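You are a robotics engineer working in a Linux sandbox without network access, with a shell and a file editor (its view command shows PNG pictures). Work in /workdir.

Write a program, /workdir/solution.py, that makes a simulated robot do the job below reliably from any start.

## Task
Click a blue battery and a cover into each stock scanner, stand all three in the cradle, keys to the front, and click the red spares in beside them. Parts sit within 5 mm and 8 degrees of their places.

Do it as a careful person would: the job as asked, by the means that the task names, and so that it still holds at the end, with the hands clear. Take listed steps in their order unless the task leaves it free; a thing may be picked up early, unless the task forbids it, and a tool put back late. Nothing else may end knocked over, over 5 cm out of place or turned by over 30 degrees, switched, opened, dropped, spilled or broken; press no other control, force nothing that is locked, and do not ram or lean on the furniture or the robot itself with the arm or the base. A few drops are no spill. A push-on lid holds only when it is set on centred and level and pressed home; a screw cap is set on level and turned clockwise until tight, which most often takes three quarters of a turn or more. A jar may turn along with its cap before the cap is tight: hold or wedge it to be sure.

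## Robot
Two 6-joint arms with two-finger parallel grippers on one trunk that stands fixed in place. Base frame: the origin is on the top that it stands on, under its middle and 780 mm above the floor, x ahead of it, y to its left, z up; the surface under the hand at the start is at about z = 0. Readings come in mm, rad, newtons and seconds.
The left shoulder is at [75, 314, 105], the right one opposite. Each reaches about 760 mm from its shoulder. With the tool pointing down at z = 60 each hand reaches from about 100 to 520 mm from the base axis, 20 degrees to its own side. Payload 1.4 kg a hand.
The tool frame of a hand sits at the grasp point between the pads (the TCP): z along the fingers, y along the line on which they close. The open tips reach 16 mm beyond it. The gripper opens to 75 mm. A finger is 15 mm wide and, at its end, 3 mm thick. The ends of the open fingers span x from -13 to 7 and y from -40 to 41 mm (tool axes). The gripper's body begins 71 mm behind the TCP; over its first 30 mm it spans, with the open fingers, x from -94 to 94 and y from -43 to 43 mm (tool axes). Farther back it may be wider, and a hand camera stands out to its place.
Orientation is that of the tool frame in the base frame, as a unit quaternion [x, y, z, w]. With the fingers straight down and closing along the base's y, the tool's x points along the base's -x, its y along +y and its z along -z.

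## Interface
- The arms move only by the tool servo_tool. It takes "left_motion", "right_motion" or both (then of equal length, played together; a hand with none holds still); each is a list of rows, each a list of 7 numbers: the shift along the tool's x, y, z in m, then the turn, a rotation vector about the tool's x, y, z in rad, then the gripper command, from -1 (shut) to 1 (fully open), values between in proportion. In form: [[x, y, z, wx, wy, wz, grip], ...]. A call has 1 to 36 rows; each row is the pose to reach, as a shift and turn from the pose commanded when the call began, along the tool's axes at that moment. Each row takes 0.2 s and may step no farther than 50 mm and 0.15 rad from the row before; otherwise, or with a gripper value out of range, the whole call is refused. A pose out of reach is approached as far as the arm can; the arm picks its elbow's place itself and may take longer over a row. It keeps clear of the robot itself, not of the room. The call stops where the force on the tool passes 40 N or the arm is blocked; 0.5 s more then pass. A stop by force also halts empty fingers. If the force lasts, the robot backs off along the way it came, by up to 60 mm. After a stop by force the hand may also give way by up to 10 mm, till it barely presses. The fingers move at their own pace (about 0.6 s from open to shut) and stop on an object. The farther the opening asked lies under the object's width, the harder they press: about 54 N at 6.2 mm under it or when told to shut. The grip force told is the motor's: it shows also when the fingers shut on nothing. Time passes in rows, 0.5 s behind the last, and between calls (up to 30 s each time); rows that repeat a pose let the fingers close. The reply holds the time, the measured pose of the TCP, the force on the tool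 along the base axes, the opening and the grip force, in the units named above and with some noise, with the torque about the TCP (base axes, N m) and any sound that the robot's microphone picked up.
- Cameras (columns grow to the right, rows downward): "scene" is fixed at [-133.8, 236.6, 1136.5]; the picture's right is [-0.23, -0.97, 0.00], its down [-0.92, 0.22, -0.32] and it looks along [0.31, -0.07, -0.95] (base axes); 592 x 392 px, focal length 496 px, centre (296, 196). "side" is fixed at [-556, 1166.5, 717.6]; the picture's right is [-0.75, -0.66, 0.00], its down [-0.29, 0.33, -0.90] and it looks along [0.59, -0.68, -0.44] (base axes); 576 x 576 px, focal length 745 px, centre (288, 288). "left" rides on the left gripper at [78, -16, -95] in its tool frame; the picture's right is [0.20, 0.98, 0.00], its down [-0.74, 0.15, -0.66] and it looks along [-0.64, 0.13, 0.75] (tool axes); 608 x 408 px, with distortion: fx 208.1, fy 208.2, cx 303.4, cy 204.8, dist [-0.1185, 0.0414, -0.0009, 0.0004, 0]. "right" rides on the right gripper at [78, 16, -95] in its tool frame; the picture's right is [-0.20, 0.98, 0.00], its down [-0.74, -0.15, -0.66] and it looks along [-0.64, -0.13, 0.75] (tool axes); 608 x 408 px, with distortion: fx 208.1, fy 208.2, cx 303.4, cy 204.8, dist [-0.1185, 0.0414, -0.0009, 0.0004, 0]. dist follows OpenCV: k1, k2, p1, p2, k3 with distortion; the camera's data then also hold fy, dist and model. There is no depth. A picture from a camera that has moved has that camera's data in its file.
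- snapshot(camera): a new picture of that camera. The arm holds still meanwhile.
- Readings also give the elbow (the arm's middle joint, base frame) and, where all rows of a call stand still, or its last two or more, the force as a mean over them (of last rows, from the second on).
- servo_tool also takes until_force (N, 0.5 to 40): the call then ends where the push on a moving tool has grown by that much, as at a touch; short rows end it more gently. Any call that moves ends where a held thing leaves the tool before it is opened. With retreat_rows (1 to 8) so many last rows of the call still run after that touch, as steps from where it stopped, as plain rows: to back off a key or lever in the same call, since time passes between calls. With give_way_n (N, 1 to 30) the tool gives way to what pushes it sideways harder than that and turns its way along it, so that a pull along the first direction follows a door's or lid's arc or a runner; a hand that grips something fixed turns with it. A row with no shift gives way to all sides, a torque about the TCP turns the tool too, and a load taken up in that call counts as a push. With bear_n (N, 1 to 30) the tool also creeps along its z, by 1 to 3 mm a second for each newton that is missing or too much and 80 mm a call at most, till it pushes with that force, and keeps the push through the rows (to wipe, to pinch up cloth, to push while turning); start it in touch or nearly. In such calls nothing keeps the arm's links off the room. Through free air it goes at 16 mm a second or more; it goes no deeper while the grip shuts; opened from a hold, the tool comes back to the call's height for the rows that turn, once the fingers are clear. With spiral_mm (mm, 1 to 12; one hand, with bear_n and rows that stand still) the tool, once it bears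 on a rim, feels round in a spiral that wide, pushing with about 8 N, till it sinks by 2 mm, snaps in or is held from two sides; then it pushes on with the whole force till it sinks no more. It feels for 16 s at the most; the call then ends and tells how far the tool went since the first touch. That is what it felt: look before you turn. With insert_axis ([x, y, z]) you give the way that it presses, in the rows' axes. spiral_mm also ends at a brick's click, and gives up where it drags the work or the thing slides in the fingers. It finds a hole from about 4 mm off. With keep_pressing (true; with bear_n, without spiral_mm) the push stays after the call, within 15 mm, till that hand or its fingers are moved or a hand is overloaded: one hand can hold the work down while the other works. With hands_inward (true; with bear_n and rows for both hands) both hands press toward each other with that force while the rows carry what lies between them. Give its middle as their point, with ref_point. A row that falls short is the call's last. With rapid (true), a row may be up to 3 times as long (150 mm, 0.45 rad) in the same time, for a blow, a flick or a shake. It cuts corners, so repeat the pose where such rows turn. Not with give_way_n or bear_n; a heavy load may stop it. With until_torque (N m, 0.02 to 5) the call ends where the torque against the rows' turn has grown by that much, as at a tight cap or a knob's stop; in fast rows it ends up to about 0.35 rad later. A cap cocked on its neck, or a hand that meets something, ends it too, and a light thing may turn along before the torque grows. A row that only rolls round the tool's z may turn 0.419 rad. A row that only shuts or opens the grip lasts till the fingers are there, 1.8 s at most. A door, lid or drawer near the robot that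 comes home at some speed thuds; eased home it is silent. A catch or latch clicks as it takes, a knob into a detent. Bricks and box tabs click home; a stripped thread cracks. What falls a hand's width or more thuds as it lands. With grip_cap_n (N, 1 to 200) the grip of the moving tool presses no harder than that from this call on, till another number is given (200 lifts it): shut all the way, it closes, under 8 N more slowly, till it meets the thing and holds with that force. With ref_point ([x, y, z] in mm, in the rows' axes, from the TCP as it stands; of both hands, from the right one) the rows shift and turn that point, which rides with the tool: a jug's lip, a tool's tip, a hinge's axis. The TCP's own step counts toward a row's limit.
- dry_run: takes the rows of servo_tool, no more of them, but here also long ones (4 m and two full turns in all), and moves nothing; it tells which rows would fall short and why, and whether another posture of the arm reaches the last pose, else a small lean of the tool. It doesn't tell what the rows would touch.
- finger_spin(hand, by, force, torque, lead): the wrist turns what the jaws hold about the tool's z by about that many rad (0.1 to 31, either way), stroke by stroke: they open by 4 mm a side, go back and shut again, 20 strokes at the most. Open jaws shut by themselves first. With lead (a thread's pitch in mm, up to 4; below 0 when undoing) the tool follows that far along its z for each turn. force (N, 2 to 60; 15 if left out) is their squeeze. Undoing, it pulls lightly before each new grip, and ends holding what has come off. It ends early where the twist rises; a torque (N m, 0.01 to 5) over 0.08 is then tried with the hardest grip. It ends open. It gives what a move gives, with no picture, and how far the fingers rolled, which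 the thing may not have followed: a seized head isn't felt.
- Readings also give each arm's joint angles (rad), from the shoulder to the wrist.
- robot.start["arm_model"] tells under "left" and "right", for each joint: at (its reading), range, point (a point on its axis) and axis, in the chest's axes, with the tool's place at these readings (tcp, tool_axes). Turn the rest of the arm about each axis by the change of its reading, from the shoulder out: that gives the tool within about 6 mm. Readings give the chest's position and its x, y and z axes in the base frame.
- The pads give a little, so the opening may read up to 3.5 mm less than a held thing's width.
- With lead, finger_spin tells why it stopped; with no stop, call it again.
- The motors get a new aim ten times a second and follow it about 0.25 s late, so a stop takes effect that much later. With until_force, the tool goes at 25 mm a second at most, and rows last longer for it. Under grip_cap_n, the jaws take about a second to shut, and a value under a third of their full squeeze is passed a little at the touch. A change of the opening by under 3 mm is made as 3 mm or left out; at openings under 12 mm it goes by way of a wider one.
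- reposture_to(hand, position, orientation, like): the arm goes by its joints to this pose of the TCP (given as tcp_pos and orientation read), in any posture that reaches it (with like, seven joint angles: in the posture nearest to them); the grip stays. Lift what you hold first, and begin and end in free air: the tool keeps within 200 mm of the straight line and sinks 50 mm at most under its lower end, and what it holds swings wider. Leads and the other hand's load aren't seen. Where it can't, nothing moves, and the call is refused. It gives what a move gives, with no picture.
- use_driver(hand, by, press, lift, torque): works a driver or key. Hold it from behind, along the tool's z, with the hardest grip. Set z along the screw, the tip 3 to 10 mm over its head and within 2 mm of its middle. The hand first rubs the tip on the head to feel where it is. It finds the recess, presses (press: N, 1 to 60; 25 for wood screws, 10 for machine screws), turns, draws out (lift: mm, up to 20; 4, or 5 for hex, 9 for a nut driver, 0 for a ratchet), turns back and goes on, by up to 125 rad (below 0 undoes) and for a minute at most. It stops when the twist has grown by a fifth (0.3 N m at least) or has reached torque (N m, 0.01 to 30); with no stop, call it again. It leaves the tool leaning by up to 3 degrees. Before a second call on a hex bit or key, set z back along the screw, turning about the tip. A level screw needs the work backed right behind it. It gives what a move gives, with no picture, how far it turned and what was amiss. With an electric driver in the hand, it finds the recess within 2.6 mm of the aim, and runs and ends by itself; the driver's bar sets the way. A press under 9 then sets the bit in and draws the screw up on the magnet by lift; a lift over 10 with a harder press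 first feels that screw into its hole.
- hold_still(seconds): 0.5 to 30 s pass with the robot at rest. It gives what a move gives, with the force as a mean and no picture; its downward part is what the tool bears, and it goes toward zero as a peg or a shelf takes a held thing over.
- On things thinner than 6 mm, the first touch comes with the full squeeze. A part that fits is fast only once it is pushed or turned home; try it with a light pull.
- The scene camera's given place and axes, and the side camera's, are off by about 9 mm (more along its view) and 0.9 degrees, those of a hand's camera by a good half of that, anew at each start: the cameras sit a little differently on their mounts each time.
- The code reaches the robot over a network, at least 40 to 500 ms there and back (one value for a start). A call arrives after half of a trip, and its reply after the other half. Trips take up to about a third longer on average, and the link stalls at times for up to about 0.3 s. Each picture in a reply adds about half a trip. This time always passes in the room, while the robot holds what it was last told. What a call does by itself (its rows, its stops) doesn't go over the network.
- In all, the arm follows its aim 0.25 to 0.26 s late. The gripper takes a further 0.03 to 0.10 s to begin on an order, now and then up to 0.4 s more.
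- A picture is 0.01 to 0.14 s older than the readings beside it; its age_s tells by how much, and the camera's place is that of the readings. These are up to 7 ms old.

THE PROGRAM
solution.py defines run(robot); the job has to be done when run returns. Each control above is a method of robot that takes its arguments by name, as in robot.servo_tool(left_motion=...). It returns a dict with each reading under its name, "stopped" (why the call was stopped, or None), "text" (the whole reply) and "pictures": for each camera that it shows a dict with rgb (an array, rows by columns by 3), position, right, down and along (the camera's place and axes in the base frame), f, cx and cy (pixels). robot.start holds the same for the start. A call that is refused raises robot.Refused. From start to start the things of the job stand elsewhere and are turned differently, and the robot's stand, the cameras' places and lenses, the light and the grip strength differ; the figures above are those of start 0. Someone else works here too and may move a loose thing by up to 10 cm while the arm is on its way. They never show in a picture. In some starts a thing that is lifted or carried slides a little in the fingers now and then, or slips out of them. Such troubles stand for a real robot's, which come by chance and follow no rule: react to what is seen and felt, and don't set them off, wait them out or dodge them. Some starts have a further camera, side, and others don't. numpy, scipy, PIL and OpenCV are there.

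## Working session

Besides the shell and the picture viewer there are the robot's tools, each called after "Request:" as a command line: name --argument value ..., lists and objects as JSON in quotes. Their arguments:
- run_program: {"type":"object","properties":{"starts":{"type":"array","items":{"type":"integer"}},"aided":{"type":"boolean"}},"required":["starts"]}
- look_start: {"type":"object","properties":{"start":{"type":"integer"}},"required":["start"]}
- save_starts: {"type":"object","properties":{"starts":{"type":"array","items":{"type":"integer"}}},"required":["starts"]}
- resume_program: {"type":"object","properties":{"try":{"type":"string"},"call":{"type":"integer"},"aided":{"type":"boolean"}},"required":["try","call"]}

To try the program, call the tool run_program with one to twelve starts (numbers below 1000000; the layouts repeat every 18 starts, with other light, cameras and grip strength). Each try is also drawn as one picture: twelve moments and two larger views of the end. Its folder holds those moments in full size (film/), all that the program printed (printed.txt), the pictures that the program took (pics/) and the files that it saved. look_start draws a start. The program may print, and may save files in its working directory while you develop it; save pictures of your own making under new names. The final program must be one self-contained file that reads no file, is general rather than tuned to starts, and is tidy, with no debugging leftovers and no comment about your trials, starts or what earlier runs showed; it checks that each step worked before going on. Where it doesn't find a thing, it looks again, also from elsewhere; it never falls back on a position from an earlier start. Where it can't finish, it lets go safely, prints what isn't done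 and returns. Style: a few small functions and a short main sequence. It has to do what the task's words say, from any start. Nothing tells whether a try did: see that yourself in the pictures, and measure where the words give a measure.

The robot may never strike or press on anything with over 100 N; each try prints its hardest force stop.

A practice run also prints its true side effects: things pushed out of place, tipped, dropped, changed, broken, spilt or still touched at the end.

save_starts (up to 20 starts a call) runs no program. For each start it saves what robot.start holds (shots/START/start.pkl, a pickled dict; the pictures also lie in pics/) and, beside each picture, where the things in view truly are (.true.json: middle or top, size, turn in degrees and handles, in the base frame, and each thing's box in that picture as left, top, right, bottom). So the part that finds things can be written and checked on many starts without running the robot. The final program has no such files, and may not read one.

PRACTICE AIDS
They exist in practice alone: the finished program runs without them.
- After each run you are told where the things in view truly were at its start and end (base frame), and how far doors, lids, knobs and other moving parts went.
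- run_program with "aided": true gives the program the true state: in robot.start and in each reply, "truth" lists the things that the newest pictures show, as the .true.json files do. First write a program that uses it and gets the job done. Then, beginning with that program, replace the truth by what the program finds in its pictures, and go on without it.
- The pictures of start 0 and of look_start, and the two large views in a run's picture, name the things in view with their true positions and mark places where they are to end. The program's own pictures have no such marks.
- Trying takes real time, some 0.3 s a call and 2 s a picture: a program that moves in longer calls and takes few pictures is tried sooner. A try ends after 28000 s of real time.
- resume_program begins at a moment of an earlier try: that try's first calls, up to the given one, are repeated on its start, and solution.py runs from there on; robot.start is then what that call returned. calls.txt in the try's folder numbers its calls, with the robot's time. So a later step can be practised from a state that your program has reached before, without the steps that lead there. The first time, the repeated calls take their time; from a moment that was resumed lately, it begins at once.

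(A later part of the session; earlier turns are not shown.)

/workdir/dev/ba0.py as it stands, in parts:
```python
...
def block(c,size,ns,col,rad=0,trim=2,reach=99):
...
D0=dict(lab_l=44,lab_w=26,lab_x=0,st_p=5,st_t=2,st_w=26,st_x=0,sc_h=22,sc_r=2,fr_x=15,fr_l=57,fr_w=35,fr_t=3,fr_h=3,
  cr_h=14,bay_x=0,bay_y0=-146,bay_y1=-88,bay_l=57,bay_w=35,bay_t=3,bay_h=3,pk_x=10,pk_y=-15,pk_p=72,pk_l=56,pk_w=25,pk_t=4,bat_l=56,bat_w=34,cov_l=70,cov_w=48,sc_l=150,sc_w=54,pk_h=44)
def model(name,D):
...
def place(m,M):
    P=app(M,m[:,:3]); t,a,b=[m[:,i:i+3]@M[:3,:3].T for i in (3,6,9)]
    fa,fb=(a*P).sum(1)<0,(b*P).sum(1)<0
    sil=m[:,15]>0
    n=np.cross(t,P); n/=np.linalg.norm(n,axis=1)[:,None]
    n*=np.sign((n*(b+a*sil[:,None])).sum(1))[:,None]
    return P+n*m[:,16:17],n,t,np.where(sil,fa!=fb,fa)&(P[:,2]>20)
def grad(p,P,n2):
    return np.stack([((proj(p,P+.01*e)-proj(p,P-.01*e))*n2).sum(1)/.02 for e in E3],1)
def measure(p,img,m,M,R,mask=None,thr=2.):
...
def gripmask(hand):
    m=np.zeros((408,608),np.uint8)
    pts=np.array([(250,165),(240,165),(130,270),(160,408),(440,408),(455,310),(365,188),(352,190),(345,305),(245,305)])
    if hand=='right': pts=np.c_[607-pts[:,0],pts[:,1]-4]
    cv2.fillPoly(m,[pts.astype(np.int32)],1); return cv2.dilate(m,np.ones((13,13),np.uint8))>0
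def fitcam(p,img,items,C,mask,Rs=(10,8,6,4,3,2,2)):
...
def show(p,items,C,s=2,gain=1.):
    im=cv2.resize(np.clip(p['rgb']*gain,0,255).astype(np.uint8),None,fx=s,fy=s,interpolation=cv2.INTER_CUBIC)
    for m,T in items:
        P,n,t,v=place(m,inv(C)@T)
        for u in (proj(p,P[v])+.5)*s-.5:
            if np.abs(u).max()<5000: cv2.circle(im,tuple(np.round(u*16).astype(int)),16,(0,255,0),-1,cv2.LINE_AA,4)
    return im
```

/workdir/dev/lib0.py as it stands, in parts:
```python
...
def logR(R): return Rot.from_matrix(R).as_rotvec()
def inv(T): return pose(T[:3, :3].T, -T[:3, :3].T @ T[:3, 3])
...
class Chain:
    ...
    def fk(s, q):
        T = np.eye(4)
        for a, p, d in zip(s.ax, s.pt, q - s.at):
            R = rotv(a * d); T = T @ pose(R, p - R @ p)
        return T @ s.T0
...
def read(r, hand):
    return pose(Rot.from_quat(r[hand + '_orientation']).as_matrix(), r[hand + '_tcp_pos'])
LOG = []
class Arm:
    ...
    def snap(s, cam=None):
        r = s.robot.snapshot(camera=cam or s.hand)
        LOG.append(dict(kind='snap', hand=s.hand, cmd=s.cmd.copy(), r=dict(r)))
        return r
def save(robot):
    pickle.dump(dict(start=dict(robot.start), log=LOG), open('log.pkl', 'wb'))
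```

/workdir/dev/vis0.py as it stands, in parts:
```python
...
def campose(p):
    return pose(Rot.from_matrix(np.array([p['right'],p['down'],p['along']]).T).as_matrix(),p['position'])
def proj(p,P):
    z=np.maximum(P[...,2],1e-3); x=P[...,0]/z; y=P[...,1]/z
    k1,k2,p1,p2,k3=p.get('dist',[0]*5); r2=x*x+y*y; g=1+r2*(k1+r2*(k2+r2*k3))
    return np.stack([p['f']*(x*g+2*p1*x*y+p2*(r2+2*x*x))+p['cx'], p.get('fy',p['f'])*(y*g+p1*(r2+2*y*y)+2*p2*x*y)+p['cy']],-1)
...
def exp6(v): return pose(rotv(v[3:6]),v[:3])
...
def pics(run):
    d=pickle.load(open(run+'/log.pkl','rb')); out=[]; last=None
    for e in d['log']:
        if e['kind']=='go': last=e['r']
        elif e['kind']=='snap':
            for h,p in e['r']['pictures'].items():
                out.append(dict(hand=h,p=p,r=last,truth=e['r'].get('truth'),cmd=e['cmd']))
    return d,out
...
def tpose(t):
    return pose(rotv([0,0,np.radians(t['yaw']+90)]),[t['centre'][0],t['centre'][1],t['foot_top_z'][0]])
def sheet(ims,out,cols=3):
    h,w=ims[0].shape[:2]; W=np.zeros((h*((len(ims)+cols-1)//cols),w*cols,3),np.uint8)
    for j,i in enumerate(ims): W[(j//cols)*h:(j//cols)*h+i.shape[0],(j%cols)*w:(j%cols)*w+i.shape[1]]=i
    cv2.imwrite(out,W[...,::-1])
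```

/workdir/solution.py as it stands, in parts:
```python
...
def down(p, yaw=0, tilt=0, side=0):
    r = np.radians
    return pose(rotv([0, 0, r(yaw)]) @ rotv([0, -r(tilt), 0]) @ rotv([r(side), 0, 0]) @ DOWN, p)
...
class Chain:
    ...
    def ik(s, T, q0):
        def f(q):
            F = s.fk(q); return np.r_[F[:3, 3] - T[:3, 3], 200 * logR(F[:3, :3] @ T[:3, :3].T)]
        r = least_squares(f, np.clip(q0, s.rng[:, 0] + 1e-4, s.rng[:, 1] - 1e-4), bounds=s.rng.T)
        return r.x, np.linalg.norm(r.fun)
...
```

View /workdir/pics/a.png

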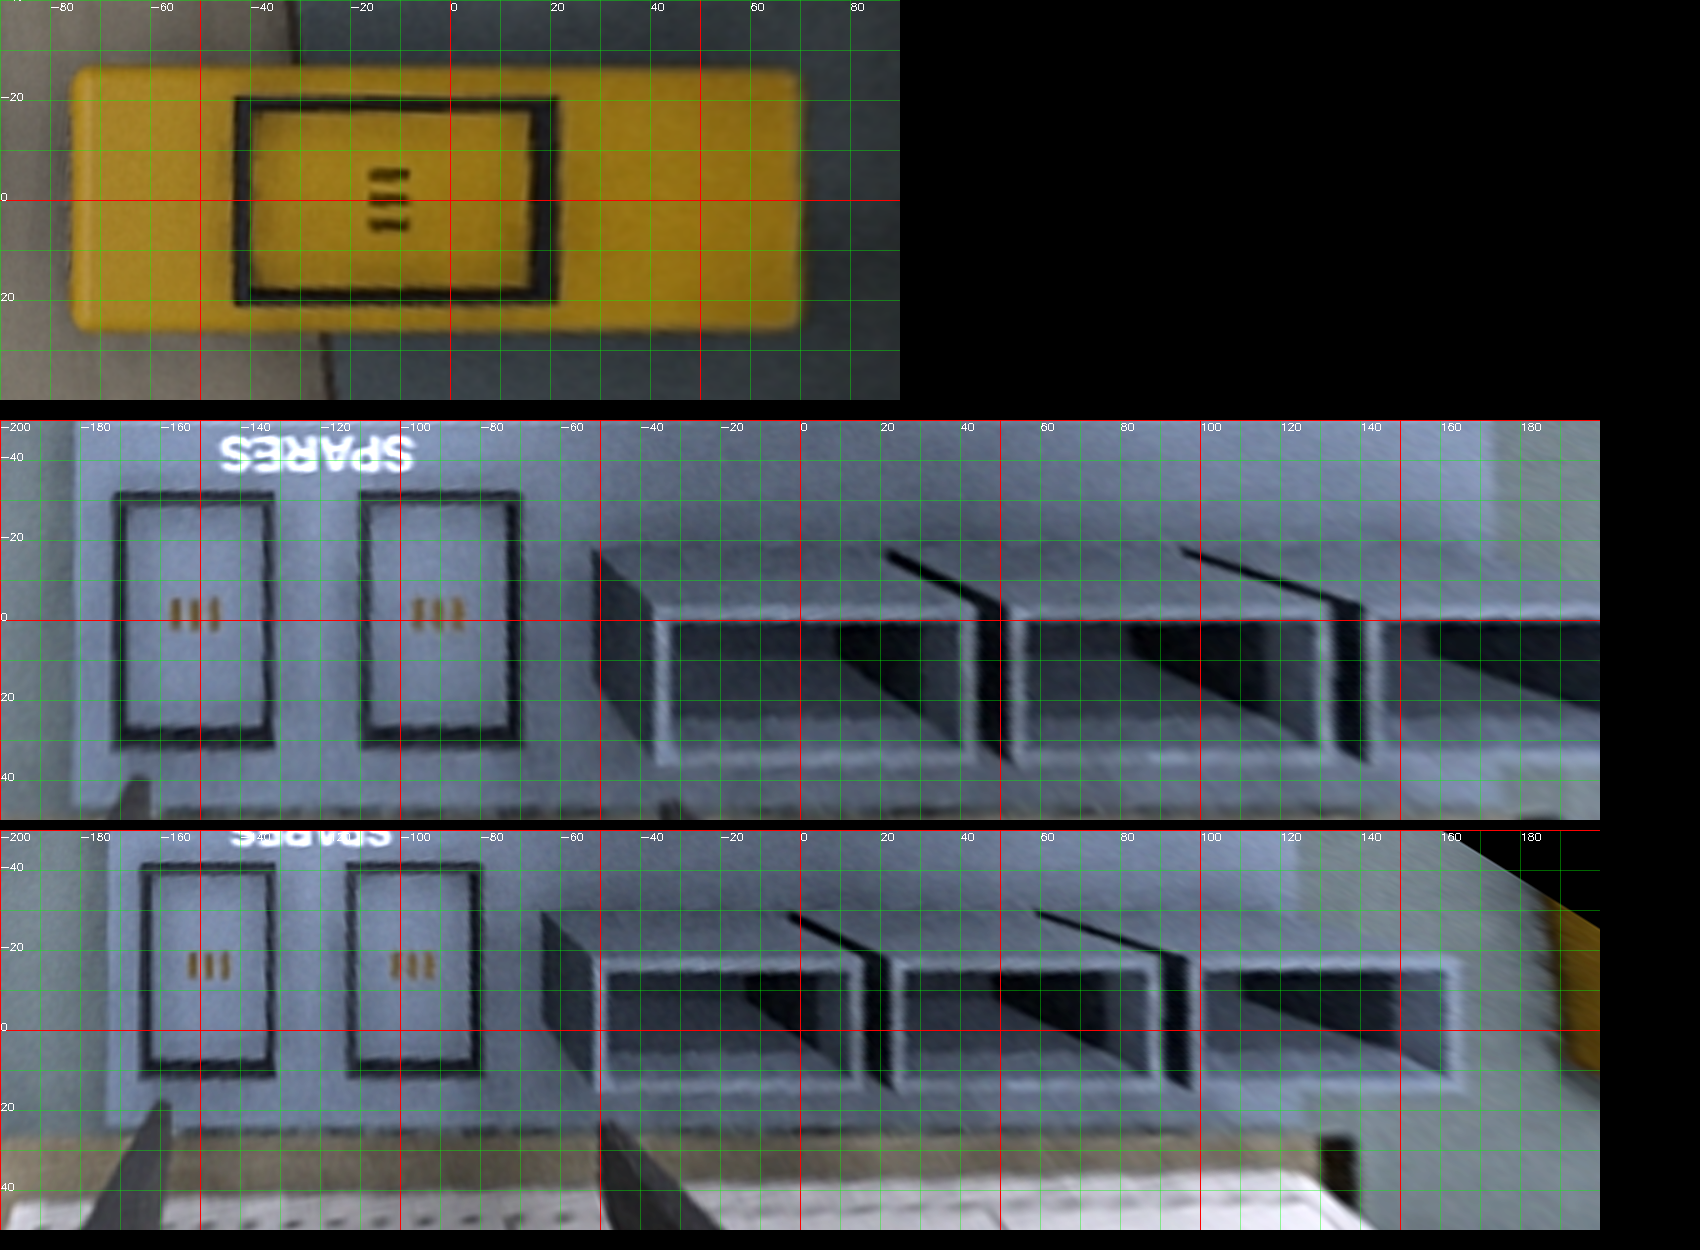

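```bash
cd /workdir/dev; cat >> ba0.py <<'E'
D0.update(fr_x=-10,fr_l=58,fr_w=36,bay_y0=-152,bay_y1=-92,bay_l=58,bay_w=36,pk_x=0,pk_y=-18,pk_p=74,pk_l=62,pk_w=28,pk_t=3,cr_h=14)
def adj(T):
    R,p=T[:3,:3],T[:3,3]; K=np.array([[0,-p[2],p[1]],[p[2],0,-p[0]],[-p[1],p[0],0]])
    return np.block([[R,K@R],[np.zeros((3,3)),R]])
def bundle(views,objs,D,free,model=model,rounds=(2,2,2),prior=3.,oprior=.35):
    """views: dict(p,img,C,mask,ids); objs: dict(name,T,T0)"""
    D=dict(D);D1=dict(D);nv,no=len(views),len(objs); N=6*nv+3*no+len(free)
    names={o['name'] for o in objs}
    for R in rounds:
        ms={n:model(n,D) for n in names}
        meas=[[(j,measure(v['p'],v['img'],ms[objs[j]['name']],inv(v['C'])@objs[j]['T'],R,v['mask'])) for j in v['ids']] for v in views]
        for it in range(3):
            ms={n:model(n,D) for n in names}
            dm={n:[model(n,{**D,k:D[k]+.1}) for k in free] for n in names}
            H=np.zeros((N,N));B=np.zeros(N);allb=[]
            for i,v in enumerate(views):
                for j,(idx,uv,n2,st) in meas[i]:
                    if len(idx)<8: continue
                    o=objs[j];M=inv(v['C'])@o['T'];m=ms[o['name']]
                    P=place(m[idx],M)[0];g=grad(v['p'],P,n2);A=np.c_[g,np.cross(P,g)]
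                    b=((uv-proj(v['p'],P))*n2).sum(1);w=1/(1+(b/.4)**2)/.3**2;allb.append(b)
                    Ad=np.stack([((place(q[idx],M)[0]-P)*g).sum(1)/.1 if not np.array_equal(q,m) else 0*b for q in dm[o['name']]],1) if free else np.zeros((len(b),0))
                    Jm=np.c_[A,(A@adj(M))[:,[0,1,5]],Ad]
                    ix=np.r_[6*i+np.arange(6),6*nv+3*j+np.arange(3),6*nv+3*no+np.arange(len(free))]
                    H[np.ix_(ix,ix)]+=Jm.T@(Jm*w[:,None]);B[ix]+=Jm.T@(b*w)
            pr=np.r_[np.tile([1/100]*3+[100]*3,nv),np.tile([1/oprior**2,1/oprior**2,1/(oprior/57)**2],no),[1/prior**2]*len(free)]
            for j,o in enumerate(objs):
                E=inv(o['T'])@o['T0'];s=slice(6*nv+3*j,6*nv+3*j+3);B[s]+=pr[s]*np.r_[E[:2,3],logR(E[:3,:3])[2]]
            for k,f in enumerate(free): B[6*nv+3*no+k]+=(D1[f]-D[f])/prior**2
            Cv=np.linalg.inv(H+np.diag(pr));x=Cv@B
            for i,v in enumerate(views): v['C']=v['C']@inv(exp6(x[6*i:6*i+6]));v['cov']=Cv[6*i:6*i+6,6*i:6*i+6]
            for j,o in enumerate(objs): a=x[6*nv+3*j:6*nv+3*j+3];o['T']=o['T']@exp6([a[0],a[1],0,0,0,a[2]])
            for k,f in enumerate(free): D[f]+=x[6*nv+3*no+k]
        print('median',np.median(np.abs(np.concatenate(allb))))
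    print({f:(round(float(D[f]),2),round(float(np.sqrt(Cv[6*nv+3*no+k,6*nv+3*no+k])),2)) for k,f in enumerate(free)})
    return D
def setup(P,D,skip=()):
    objs=[];key={};views=[]
    for i,e in enumerate(P):
        if i in skip or e['hand'] not in('left','right'): continue
        p=e['p'];ids=[]
        for t in e['truth']:
            if 'scanner' in t['name'] or 'batt' in t['name']:
                k=(t['name'],tuple(t['centre']))
                if k not in key: key[k]=len(objs);objs.append(dict(name=t['name'],T=tpose(t),T0=tpose(t)))
                if np.linalg.norm(np.array(t['centre'])-p['position'])<(450 if 'cradle' in t['name'] else 330): ids.append(key[k])
        v=dict(p=p,img=p['rgb'].astype(float),mask=gripmask(e['hand']),ids=ids,e=e,i=i)
        v['C']=campose(p)
        views.append(v)
    return views,objs
E
cat > t3.py <<'E'
from ba0 import *
d,P=pics('../runs/003_start0')
views,objs=setup(P,D0,skip=(8,9,10,18,19))
for v in views:
    v['C']=fitcam(v['p'],v['img'],[(model(objs[j]['name'],D0),objs[j]['T']) for j in v['ids']],v['C'],v['mask'],(8,8,6,4,3,2) if v['e']['hand']=='right' else (5,4,3,3,2))[0]
free=[k for k in D0 if k not in('pk_h',)]
D=bundle(views,objs,D0,free,rounds=(3,3,2,2,2))
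ims=[]
for v in views:
    e=v['e'];G=read(e['r'],e['hand']); G1=v['C']@inv(campose(v['p']))@G
    print(v['i'],e['hand'],G[:3,3],(G1-G)[:3,3],np.degrees(logR(G1[:3,:3]@G[:3,:3].T)),np.sqrt(np.diag(v['cov']))*[1,1,1,57,57,57])
    if v['i'] in (6,11,14,16): ims.append(show(v['p'],[(model(objs[j]['name'],D),objs[j]['T']) for j in v['ids']],v['C'],2,1.4)[:500,150:1050])
sheet(ims,'../pics/a.png',2)
E
time python3 t3.py
```

```text
median 0.17840763277190574
median 0.16682671213896233
median 0.15280370663650736
median 0.1373863167197067
median 0.13842726132017183
{'lab_l': (44.36, 0.06), 'lab_w': (26.36, 0.04), 'lab_x': (0.07, 0.02), 'st_p': (4.02, 0.01), 'st_t': (1.83, 0.03), 'st_w': (28.32, 0.06), 'st_x': (0.54, 0.04), 'sc_h': (20.16, 0.16), 'sc_r': (3.79, 0.18), 'fr_x': (-11.85, 0.07), 'fr_l': (57.2, 0.11), 'fr_w': (35.17, 0.09), 'fr_t': (2.82, 0.05), 'fr_h': (3.22, 0.13), 'cr_h': (11.49, 0.14), 'bay_x': (-0.72, 0.54), 'bay_y0': (-151.65, 0.7), 'bay_y1': (-89.38, 0.62), 'bay_l': (57.71, 0.12), 'bay_w': (35.32, 0.08), 'bay_t': (2.63, 0.04), 'bay_h': (4.6, 0.09), 'pk_x': (-0.85, 0.54), 'pk_y': (-16.08, 0.55), 'pk_p': (75.08, 0.13), 'pk_l': (61.43, 0.11), 'pk_w': (27.2, 0.06), 'pk_t': (3.27, 0.02), 'bat_l': (55.23, 0.07), 'bat_w': (33.19, 0.05), 'cov_l': (69.01, 0.12), 'cov_w': (47.27, 0.07), 'sc_l': (149.54, 0.22), 'sc_w': (53.57, 0.11)}
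0 right [ 381.3 -200.4  140.7] [ 2.98  6.59 -0.43] [-0.46 -1.48 -0.07] [0.37 0.36 0.24 0.07 0.08 0.07]
1 right [ 430.2 -198.9  111.6] [ 2.76  6.86 -1.33] [-0.63 -1.52 -0.06] [0.35 0.37 0.21 0.09 0.09 0.08]
2 right [ 330.5 -199.5  109.6] [ 3.4   5.3  -0.58] [-0.39 -1.48 -0.29] [0.31 0.24 0.23 0.05 0.08 0.07]
3 right [ 259.9 -199.3  109.9] [ 2.94  6.59 -0.53] [-0.39 -1.45 -0.18] [0.37 0.25 0.29 0.05 0.08 0.07]
4 right [ 216.5 -159.3   70.4] [ 2.68  7.66 -0.85] [-0.03 -1.32 -0.21] [0.34 0.24 0.31 0.06 0.07 0.06]
5 right [ 381.1 -159.    70.7] [ 3.26  7.1  -1.25] [-0.33 -1.43 -0.11] [0.2  0.24 0.19 0.06 0.06 0.06]
6 right [ 467.1 -161.6   70.7] [ 2.84  6.46 -1.86] [-0.64 -1.54 -0.12] [0.23 0.28 0.2  0.08 0.07 0.07]
7 right [ 299.8 -100.2  130.5] [-0.39  9.48 -1.47] [-0.06 -1.31 -0.41] [0.32 0.31 0.31 0.05 0.07 0.07]
11 left [203.2 569.9  91.1] [-3.98 -2.96 -1.06] [1.3  0.06 1.66] [0.38 0.44 0.41 0.12 0.07 0.07]
12 left [358.  581.7 108. ] [-2.42 -1.55  0.29] [-0.36  0.09  0.51] [0.58 0.4  0.31 0.09 0.13 0.11]
13 left [267.1 538.8 146.1] [-4.49 -2.63  0.15] [ 0.31 -0.71  0.22] [0.62 0.49 0.44 0.11 0.12 0.08]
14 left [243.9 400.5 135.8] [-4.66 -1.37  2.13] [ 0.33 -0.59  0.15] [0.4  0.38 0.46 0.08 0.06 0.05]
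15 left [240.6 269.2 135.4] [-3.89 -2.41  2.27] [ 0.58 -0.79  0.16] [0.49 0.55 0.55 0.12 0.07 0.05]
16 left [236.  160.2 115.5] [-3.11 -3.18  1.49] [ 0.61 -0.96  0.25] [0.58 0.62 0.63 0.13 0.07 0.05]
17 left [236.4 160.3 144.5] [-4.08 -1.64  1.05] [ 0.56 -0.69  0.52] [0.61 0.48 0.63 0.11 0.08 0.05]
20 left [217.1 101.2 134.5] [-3.21 -1.63  0.85] [ 0.85 -1.6   0.3 ] [0.92 0.76 0.5  0.15 0.15 0.13]
21 left [213.4   1.4 132.9] [ 0.23  0.58 -4.76] [ 0.48 -1.42  0.33] [1.72 2.19 0.85 0.4  0.36 0.3 ]
real	0m16.473s
user	0m17.480s
sys	0m0.237s
```

View /workdir/pics/a.png

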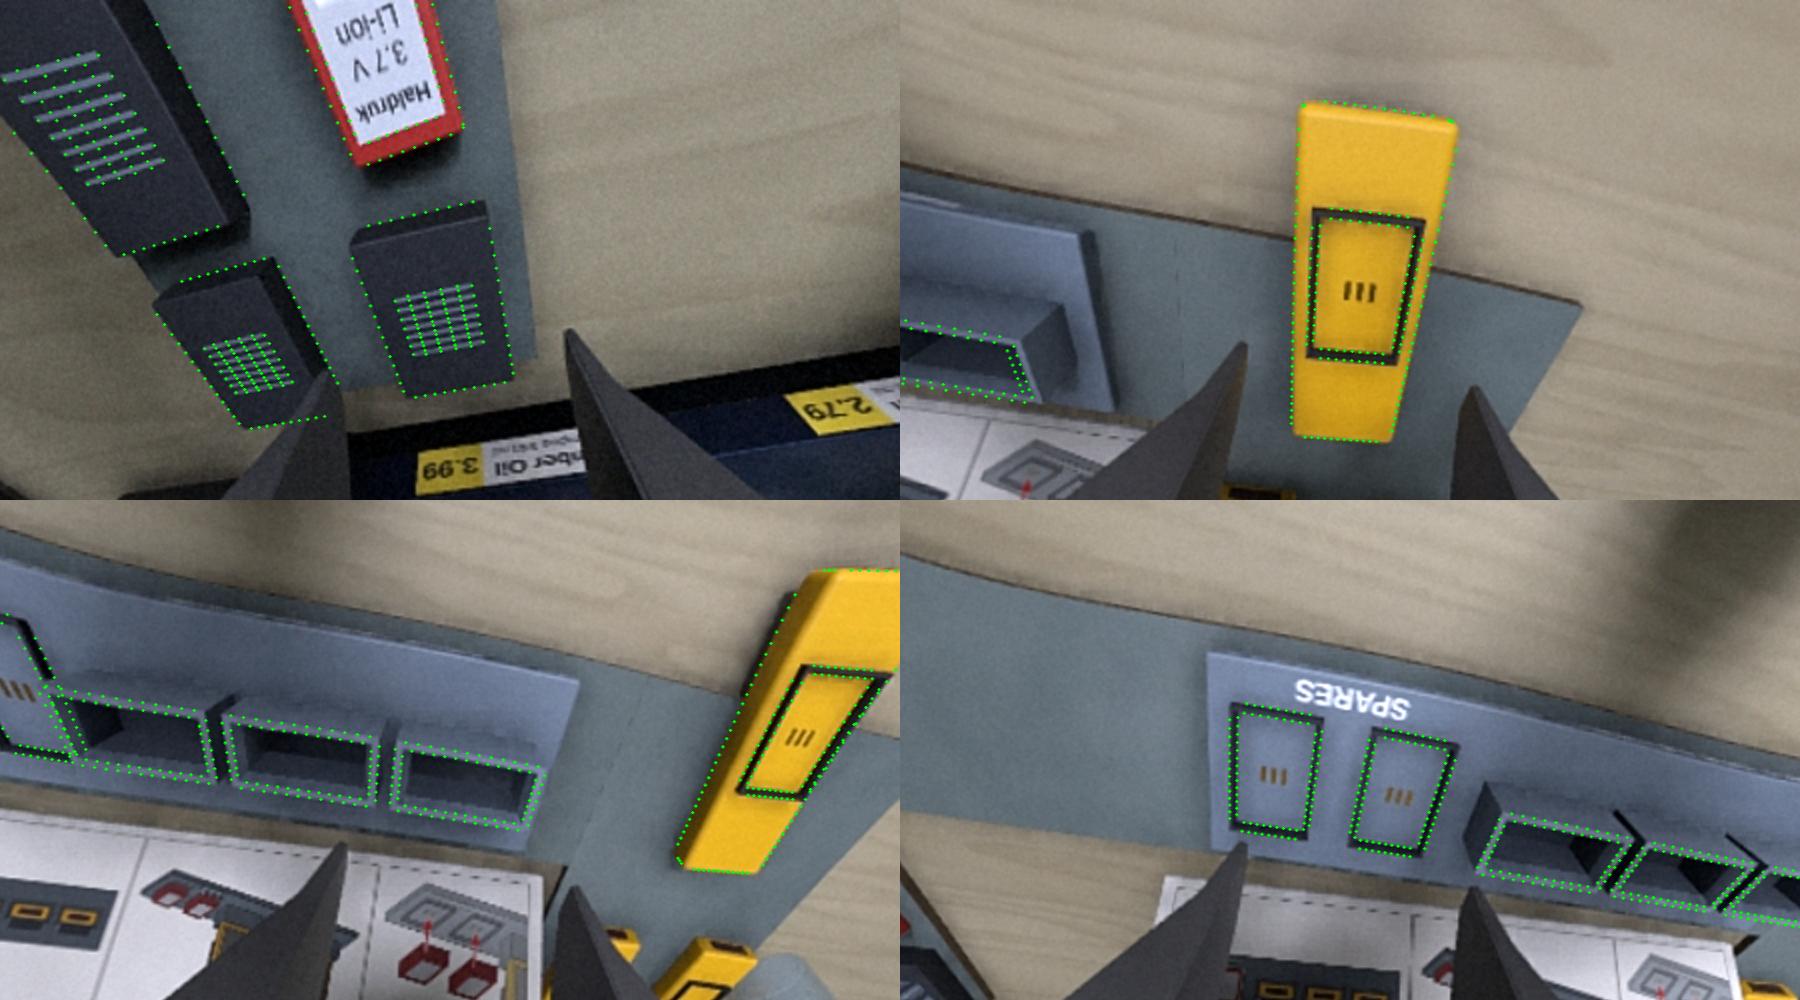

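```bash
cd /workdir
cd dev; cat > t4.py <<'E'
from vis0 import *
s=pickle.load(open('../shots/0/start.pkl','rb'))
ch={h:Chain(s,h) for h in ['left','right']}
def t(h,p,yaw,tilt,side=0):
    T=down(p,yaw,tilt,side);c=ch[h]
    az=np.arctan2(p[1]-c.pt[0][1],p[0]-60)*c.ax[0][2]
    q,e=c.ik(T,np.array([az,.3,1.5,1.2,1.57,0]))
    print(h,p,yaw,tilt,q,'margin',np.minimum(q-c.rng[:,0],c.rng[:,1]-q).min().round(2),'err',round(e,1))
for b in (15,25,35):
  for y in (204,254,329,404):
    for z in (150,200): t('left',(243,y,z),0,b)
for z in (110,150): t('right',(243,40,z),62,90); t('right',(243,40,z),90,90);t('right',(243,40,z),90,70)
t('left',(243,50,220),-90,30);t('left',(243,50,220),-118,30);t('left',(243,50,200),-90,50)
for b in (15,25,35):
  for z in (40,80): t('right',(243,180,z),90,b)
for b in (0,10,20):
  for z in (30,90): t('left',(423,635,z),0,b); t('right',(486,-151,z),0,b)
E
python3 t4.py
```

```text
left (243, 204, 150) 0 15 [ 0.48 -0.31  1.97  1.25  1.69  0.47] margin 0.29 err 0.0
left (243, 204, 200) 0 15 [ 0.48 -0.26  1.74  1.44  1.69  0.47] margin 0.1 err 0.0
left (243, 254, 150) 0 15 [ 0.25 -0.38  2.02  1.25  1.63  0.24] margin 0.29 err 0.0
left (243, 254, 200) 0 15 [ 0.25 -0.33  1.78  1.44  1.63  0.24] margin 0.1 err 0.0
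left (243, 329, 150) 0 15 [-0.16 -0.4   2.03  1.25  1.53 -0.15] margin 0.28 err 0.0
left (243, 329, 200) 0 15 [-0.16 -0.35  1.79  1.44  1.53 -0.15] margin 0.1 err 0.0
left (243, 404, 150) 0 15 [-0.52 -0.29  1.96  1.25  1.44 -0.5 ] margin 0.29 err 0.0
left (243, 404, 200) 0 15 [-0.52 -0.25  1.72  1.44  1.44 -0.5 ] margin 0.1 err 0.0
left (243, 204, 150) 0 25 [ 0.56 -0.45  2.08  1.14  1.8   0.52] margin 0.4 err 0.0
left (243, 204, 200) 0 25 [ 0.56 -0.4   1.85  1.32  1.8   0.52] margin 0.22 err 0.0
left (243, 254, 150) 0 25 [ 0.29 -0.54  2.13  1.13  1.69  0.27] margin 0.4 err 0.0
left (243, 254, 200) 0 25 [ 0.29 -0.49  1.9   1.31  1.69  0.27] margin 0.23 err 0.0
left (243, 329, 150) 0 25 [-0.19 -0.56  2.14  1.13  1.49 -0.17] margin 0.4 err 0.0
left (243, 329, 200) 0 25 [-0.19 -0.5   1.91  1.31  1.49 -0.17] margin 0.23 err 0.0
left (243, 404, 150) 0 25 [-0.6  -0.43  2.07  1.14  1.33 -0.55] margin 0.4 err 0.0
left (243, 404, 200) 0 25 [-0.6  -0.38  1.84  1.32  1.33 -0.55] margin 0.22 err 0.0
left (243, 204, 150) 0 35 [ 0.66 -0.59  2.19  1.03  1.93  0.57] margin 0.51 err 0.0
left (243, 204, 200) 0 35 [ 0.66 -0.53  1.96  1.2   1.93  0.57] margin 0.33 err 0.0
left (243, 254, 150) 0 35 [ 0.36 -0.71  2.25  1.02  1.77  0.3 ] margin 0.52 err 0.0
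left (243, 254, 200) 0 35 [ 0.36 -0.64  2.02  1.18  1.77  0.3 ] margin 0.35 err 0.0
left (243, 329, 150) 0 35 [-0.23 -0.73  2.26  1.02  1.44 -0.19] margin 0.52 err 0.0
left (243, 329, 200) 0 35 [-0.23 -0.66  2.03  1.18  1.44 -0.19] margin 0.36 err 0.0
left (243, 404, 150) 0 35 [-0.7  -0.56  2.18  1.03  1.19 -0.6 ] margin 0.5 err 0.0
left (243, 404, 200) 0 35 [-0.7  -0.51  1.95  1.21  1.19 -0.6 ] margin 0.33 err 0.0
right (243, 40, 110) 62 90 [ 1.07 -0.02  2.85 -1.26  1.56 -0.  ] margin 0.2 err 0.0
right (243, 40, 110) 90 90 [ 0.76  0.09  2.73 -1.25  0.76 -0.  ] margin 0.28 err 0.0
right (243, 40, 110) 90 70 [ 0.83 -0.13  2.46 -0.3   0.88 -0.31] margin 0.59 err 0.0
right (243, 40, 150) 62 90 [ 1.07 -0.24  2.78 -0.97  1.56 -0.  ] margin 0.28 err 0.0
right (243, 40, 150) 90 90 [ 0.76 -0.09  2.66 -1.    0.76 -0.  ] margin 0.39 err 0.0
right (243, 40, 150) 90 70 [ 0.83 -0.21  2.35 -0.11  0.88 -0.31] margin 0.7 err 0.0
left (243, 50, 220) -90 30 [ 0.84 -0.05  1.51  1.27  1.23 -0.66] margin 0.27 err 0.0
left (243, 50, 220) -118 30 [ 0.8   0.09  1.35  1.52  1.07 -1.22] margin 0.01 err 0.0
left (243, 50, 200) -90 50 [ 0.69 -0.29  1.94  0.85  0.94 -0.66] margin 0.69 err 0.0
right (243, 180, 40) 90 15 [ 1.21  1.03  0.61  1.26  1.48 -0.35] margin 0.28 err 0.0
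right (243, 180, 80) 90 15 [ 1.21  1.14  0.24  1.5   1.48 -0.35] margin 0.03 err 4.5
right (243, 180, 40) 90 25 [ 1.18  0.77  1.1   0.86  1.41 -0.35] margin 0.68 err 0.0
right (243, 180, 80) 90 25 [ 1.18  0.78  0.94  1.02  1.41 -0.35] margin 0.52 err 0.0
right (243, 180, 40) 90 35 [ 1.16  0.62  1.42  0.53  1.34 -0.34] margin 1.0 err 0.0
right (243, 180, 80) 90 35 [ 1.16  0.59  1.3   0.68  1.34 -0.34] margin 0.86 err 0.0
left (423, 635, 30) 0 0 [-0.69  1.18  0.38  1.54  1.57 -0.69] margin 0.0 err 12.3
right (486, -151, 30) 0 0 [0.31 1.   0.73 1.42 1.57 0.31] margin 0.12 err 0.0
left (423, 635, 90) 0 0 [-0.69  1.02  0.47  1.54  1.58 -0.7 ] margin 0.0 err 29.1
right (486, -151, 90) 0 0 [0.31 0.93 0.63 1.54 1.57 0.31] margin 0.0 err 12.5
left (423, 635, 30) 0 10 [-0.73  1.02  0.67  1.32  1.46 -0.72] margin 0.21 err 0.0
right (486, -151, 30) 0 10 [0.33 0.76 1.14 1.08 1.63 0.32] margin 0.46 err 0.0
left (423, 635, 90) 0 10 [-0.73  1.03  0.41  1.54  1.46 -0.72] margin 0.0 err 8.9
right (486, -151, 90) 0 10 [0.33 0.77 0.88 1.32 1.63 0.32] margin 0.21 err 0.0
left (423, 635, 30) 0 20 [-0.77  0.81  1.05  1.02  1.33 -0.74] margin 0.51 err 0.0
right (486, -151, 30) 0 20 [0.35 0.59 1.44 0.79 1.69 0.33] margin 0.75 err 0.0
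left (423, 635, 90) 0 20 [-0.77  0.84  0.76  1.28  1.33 -0.74] margin 0.25 err 0.0
right (486, -151, 90) 0 20 [0.35 0.56 1.24 1.01 1.69 0.33] margin 0.52 err 0.0
```

```bash
cd /workdir/dev; cat >> lib0.py <<'E'
class Arm2(Arm):
    def __init__(s, robot, hand):
        super().__init__(robot, hand); s.ch = Chain(robot.start, hand)
    def q(s): return np.array(s.r[s.hand + '_joint angles'])[J]
    def solve(s, T):
        c = s.ch; az = np.arctan2(T[1, 3] - c.pt[0][1], T[0, 3] - c.pt[0][0]) * c.ax[0][2]
        return c.ik(T, np.array([az, .3, 1.5, 1.2, 1.57, 0]))
    def travel(s, T, grip=None, hold=1, **kw):
        if grip is not None: s.grip = grip
        q0 = s.q(); q1, e = s.solve(T)
        if e > 1: print('UNREACH', e)
        F0 = s.ch.fk(q0)
        n = int(max(1, np.ceil(np.abs(q1 - q0).max() / .11), np.ceil(np.linalg.norm(T[:3, 3] - F0[:3, 3]) / 30), np.ceil(np.linalg.norm(logR(T[:3, :3] @ F0[:3, :3].T)) / .11)))
        rows = []
        for k in range(1, n + 1):
            D = inv(F0) @ s.ch.fk(q0 + (q1 - q0) * k / n)
            rows.append([float(x) for x in np.r_[D[:3, 3] / 1000, logR(D[:3, :3]), s.grip]])
        s.r = s.robot.servo_tool(**{s.hand + '_motion': rows + rows[-1:] * hold}, **kw)
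        M = read(s.r, s.hand); s.cmd = M
        print(s.hand, 't', s.r['time_s'], 'cmd', T[:3, 3].round(1), 'err', (M[:3, 3] - T[:3, 3]).round(1), np.degrees(logR(M[:3, :3] @ T[:3, :3].T)).round(1), 'F', s.r[s.hand + '_ft_force'], 'w', s.r[s.hand + '_width'], s.r['stopped'], [l for l in s.r['text'].split('\n') if not l.startswith(('time_s','left_','right_','chest','left joints','right joints'))])
        LOG.append(dict(kind='go', hand=s.hand, cmd=T.copy(), r=dict(s.r)))
E
cat > e2.py <<'E'
def run(robot):
    L, R = Arm2(robot, 'left'), Arm2(robot, 'right')
    cr = [t for t in robot.start['truth'] if 'cradle' in t['name']][0]['centre']
    o = np.array([0, cr[1] - 270, 0])
    try:
        for p, yaw, tilt, g in [((430, -200, 100), 0, 0, 1), ((330, -200, 110), 0, 0, 1), ((260, -200, 110), 0, 0, 1), ((330, -200, 110), 0, 0, 1), ((330, -180, 130), 70, 0, 1), ((330, -180, 130), -70, 0, 1), ((330, -180, 130), 110, 0, 1), ((300, -200, 150), 0, 30, 1), ((243, 60, 100), 80, 10, 1), ((243, 120, 100), 90, 25, 1), ((400, -30, 70), 40, 0, 1), ((400, -30, 70), 40, 0, 0), ((400, -30, 70), 40, 0, -1)]:
            R.travel(down(p + o, yaw, tilt), g, hold=3); R.snap()
        R.travel(down((300, -200, 140) + o), 1)
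        for p, yaw, tilt, g in [((370, 560, 100), 20, 10, 1), ((280, 540, 140), 20, 0, 1), ((280, 540, 140), 100, 0, 1), ((260, 400, 140), 0, 0, 1), ((243, 330, 200), 0, 25, 1), ((260, 270, 120), 0, 0, 1), ((260, 160, 120), 0, 0, 1), ((260, 160, 120), -90, 0, 1), ((260, 160, 120), 50, 0, 1), ((150, 40, 70), -70, 0, 1), ((150, 40, 70), -70, 0, 0), ((150, 40, 70), -70, 0, -1)]:
            L.travel(down(p + o, yaw, tilt), g, hold=3); L.snap()
        L.travel(down((243, 140, 200) + o, -60, 30), 1)
        R.travel(down((243, -60, 160) + o, 60, 30), 1)
        R.travel(down((243, 20, 150) + o, 90, 85), 1); R.snap(); L.snap(); L.snap('side')
        L.travel(down((243, 140, 140) + o, -90, 80), 1); R.snap(); L.snap()
        L.travel(down((243, 140, 140) + o, 0, 0), 1); R.snap(); L.snap('side')
    finally:
        save(robot)
E
cat lib0.py e2.py > ../solution.py
```

```text
(no output)
```

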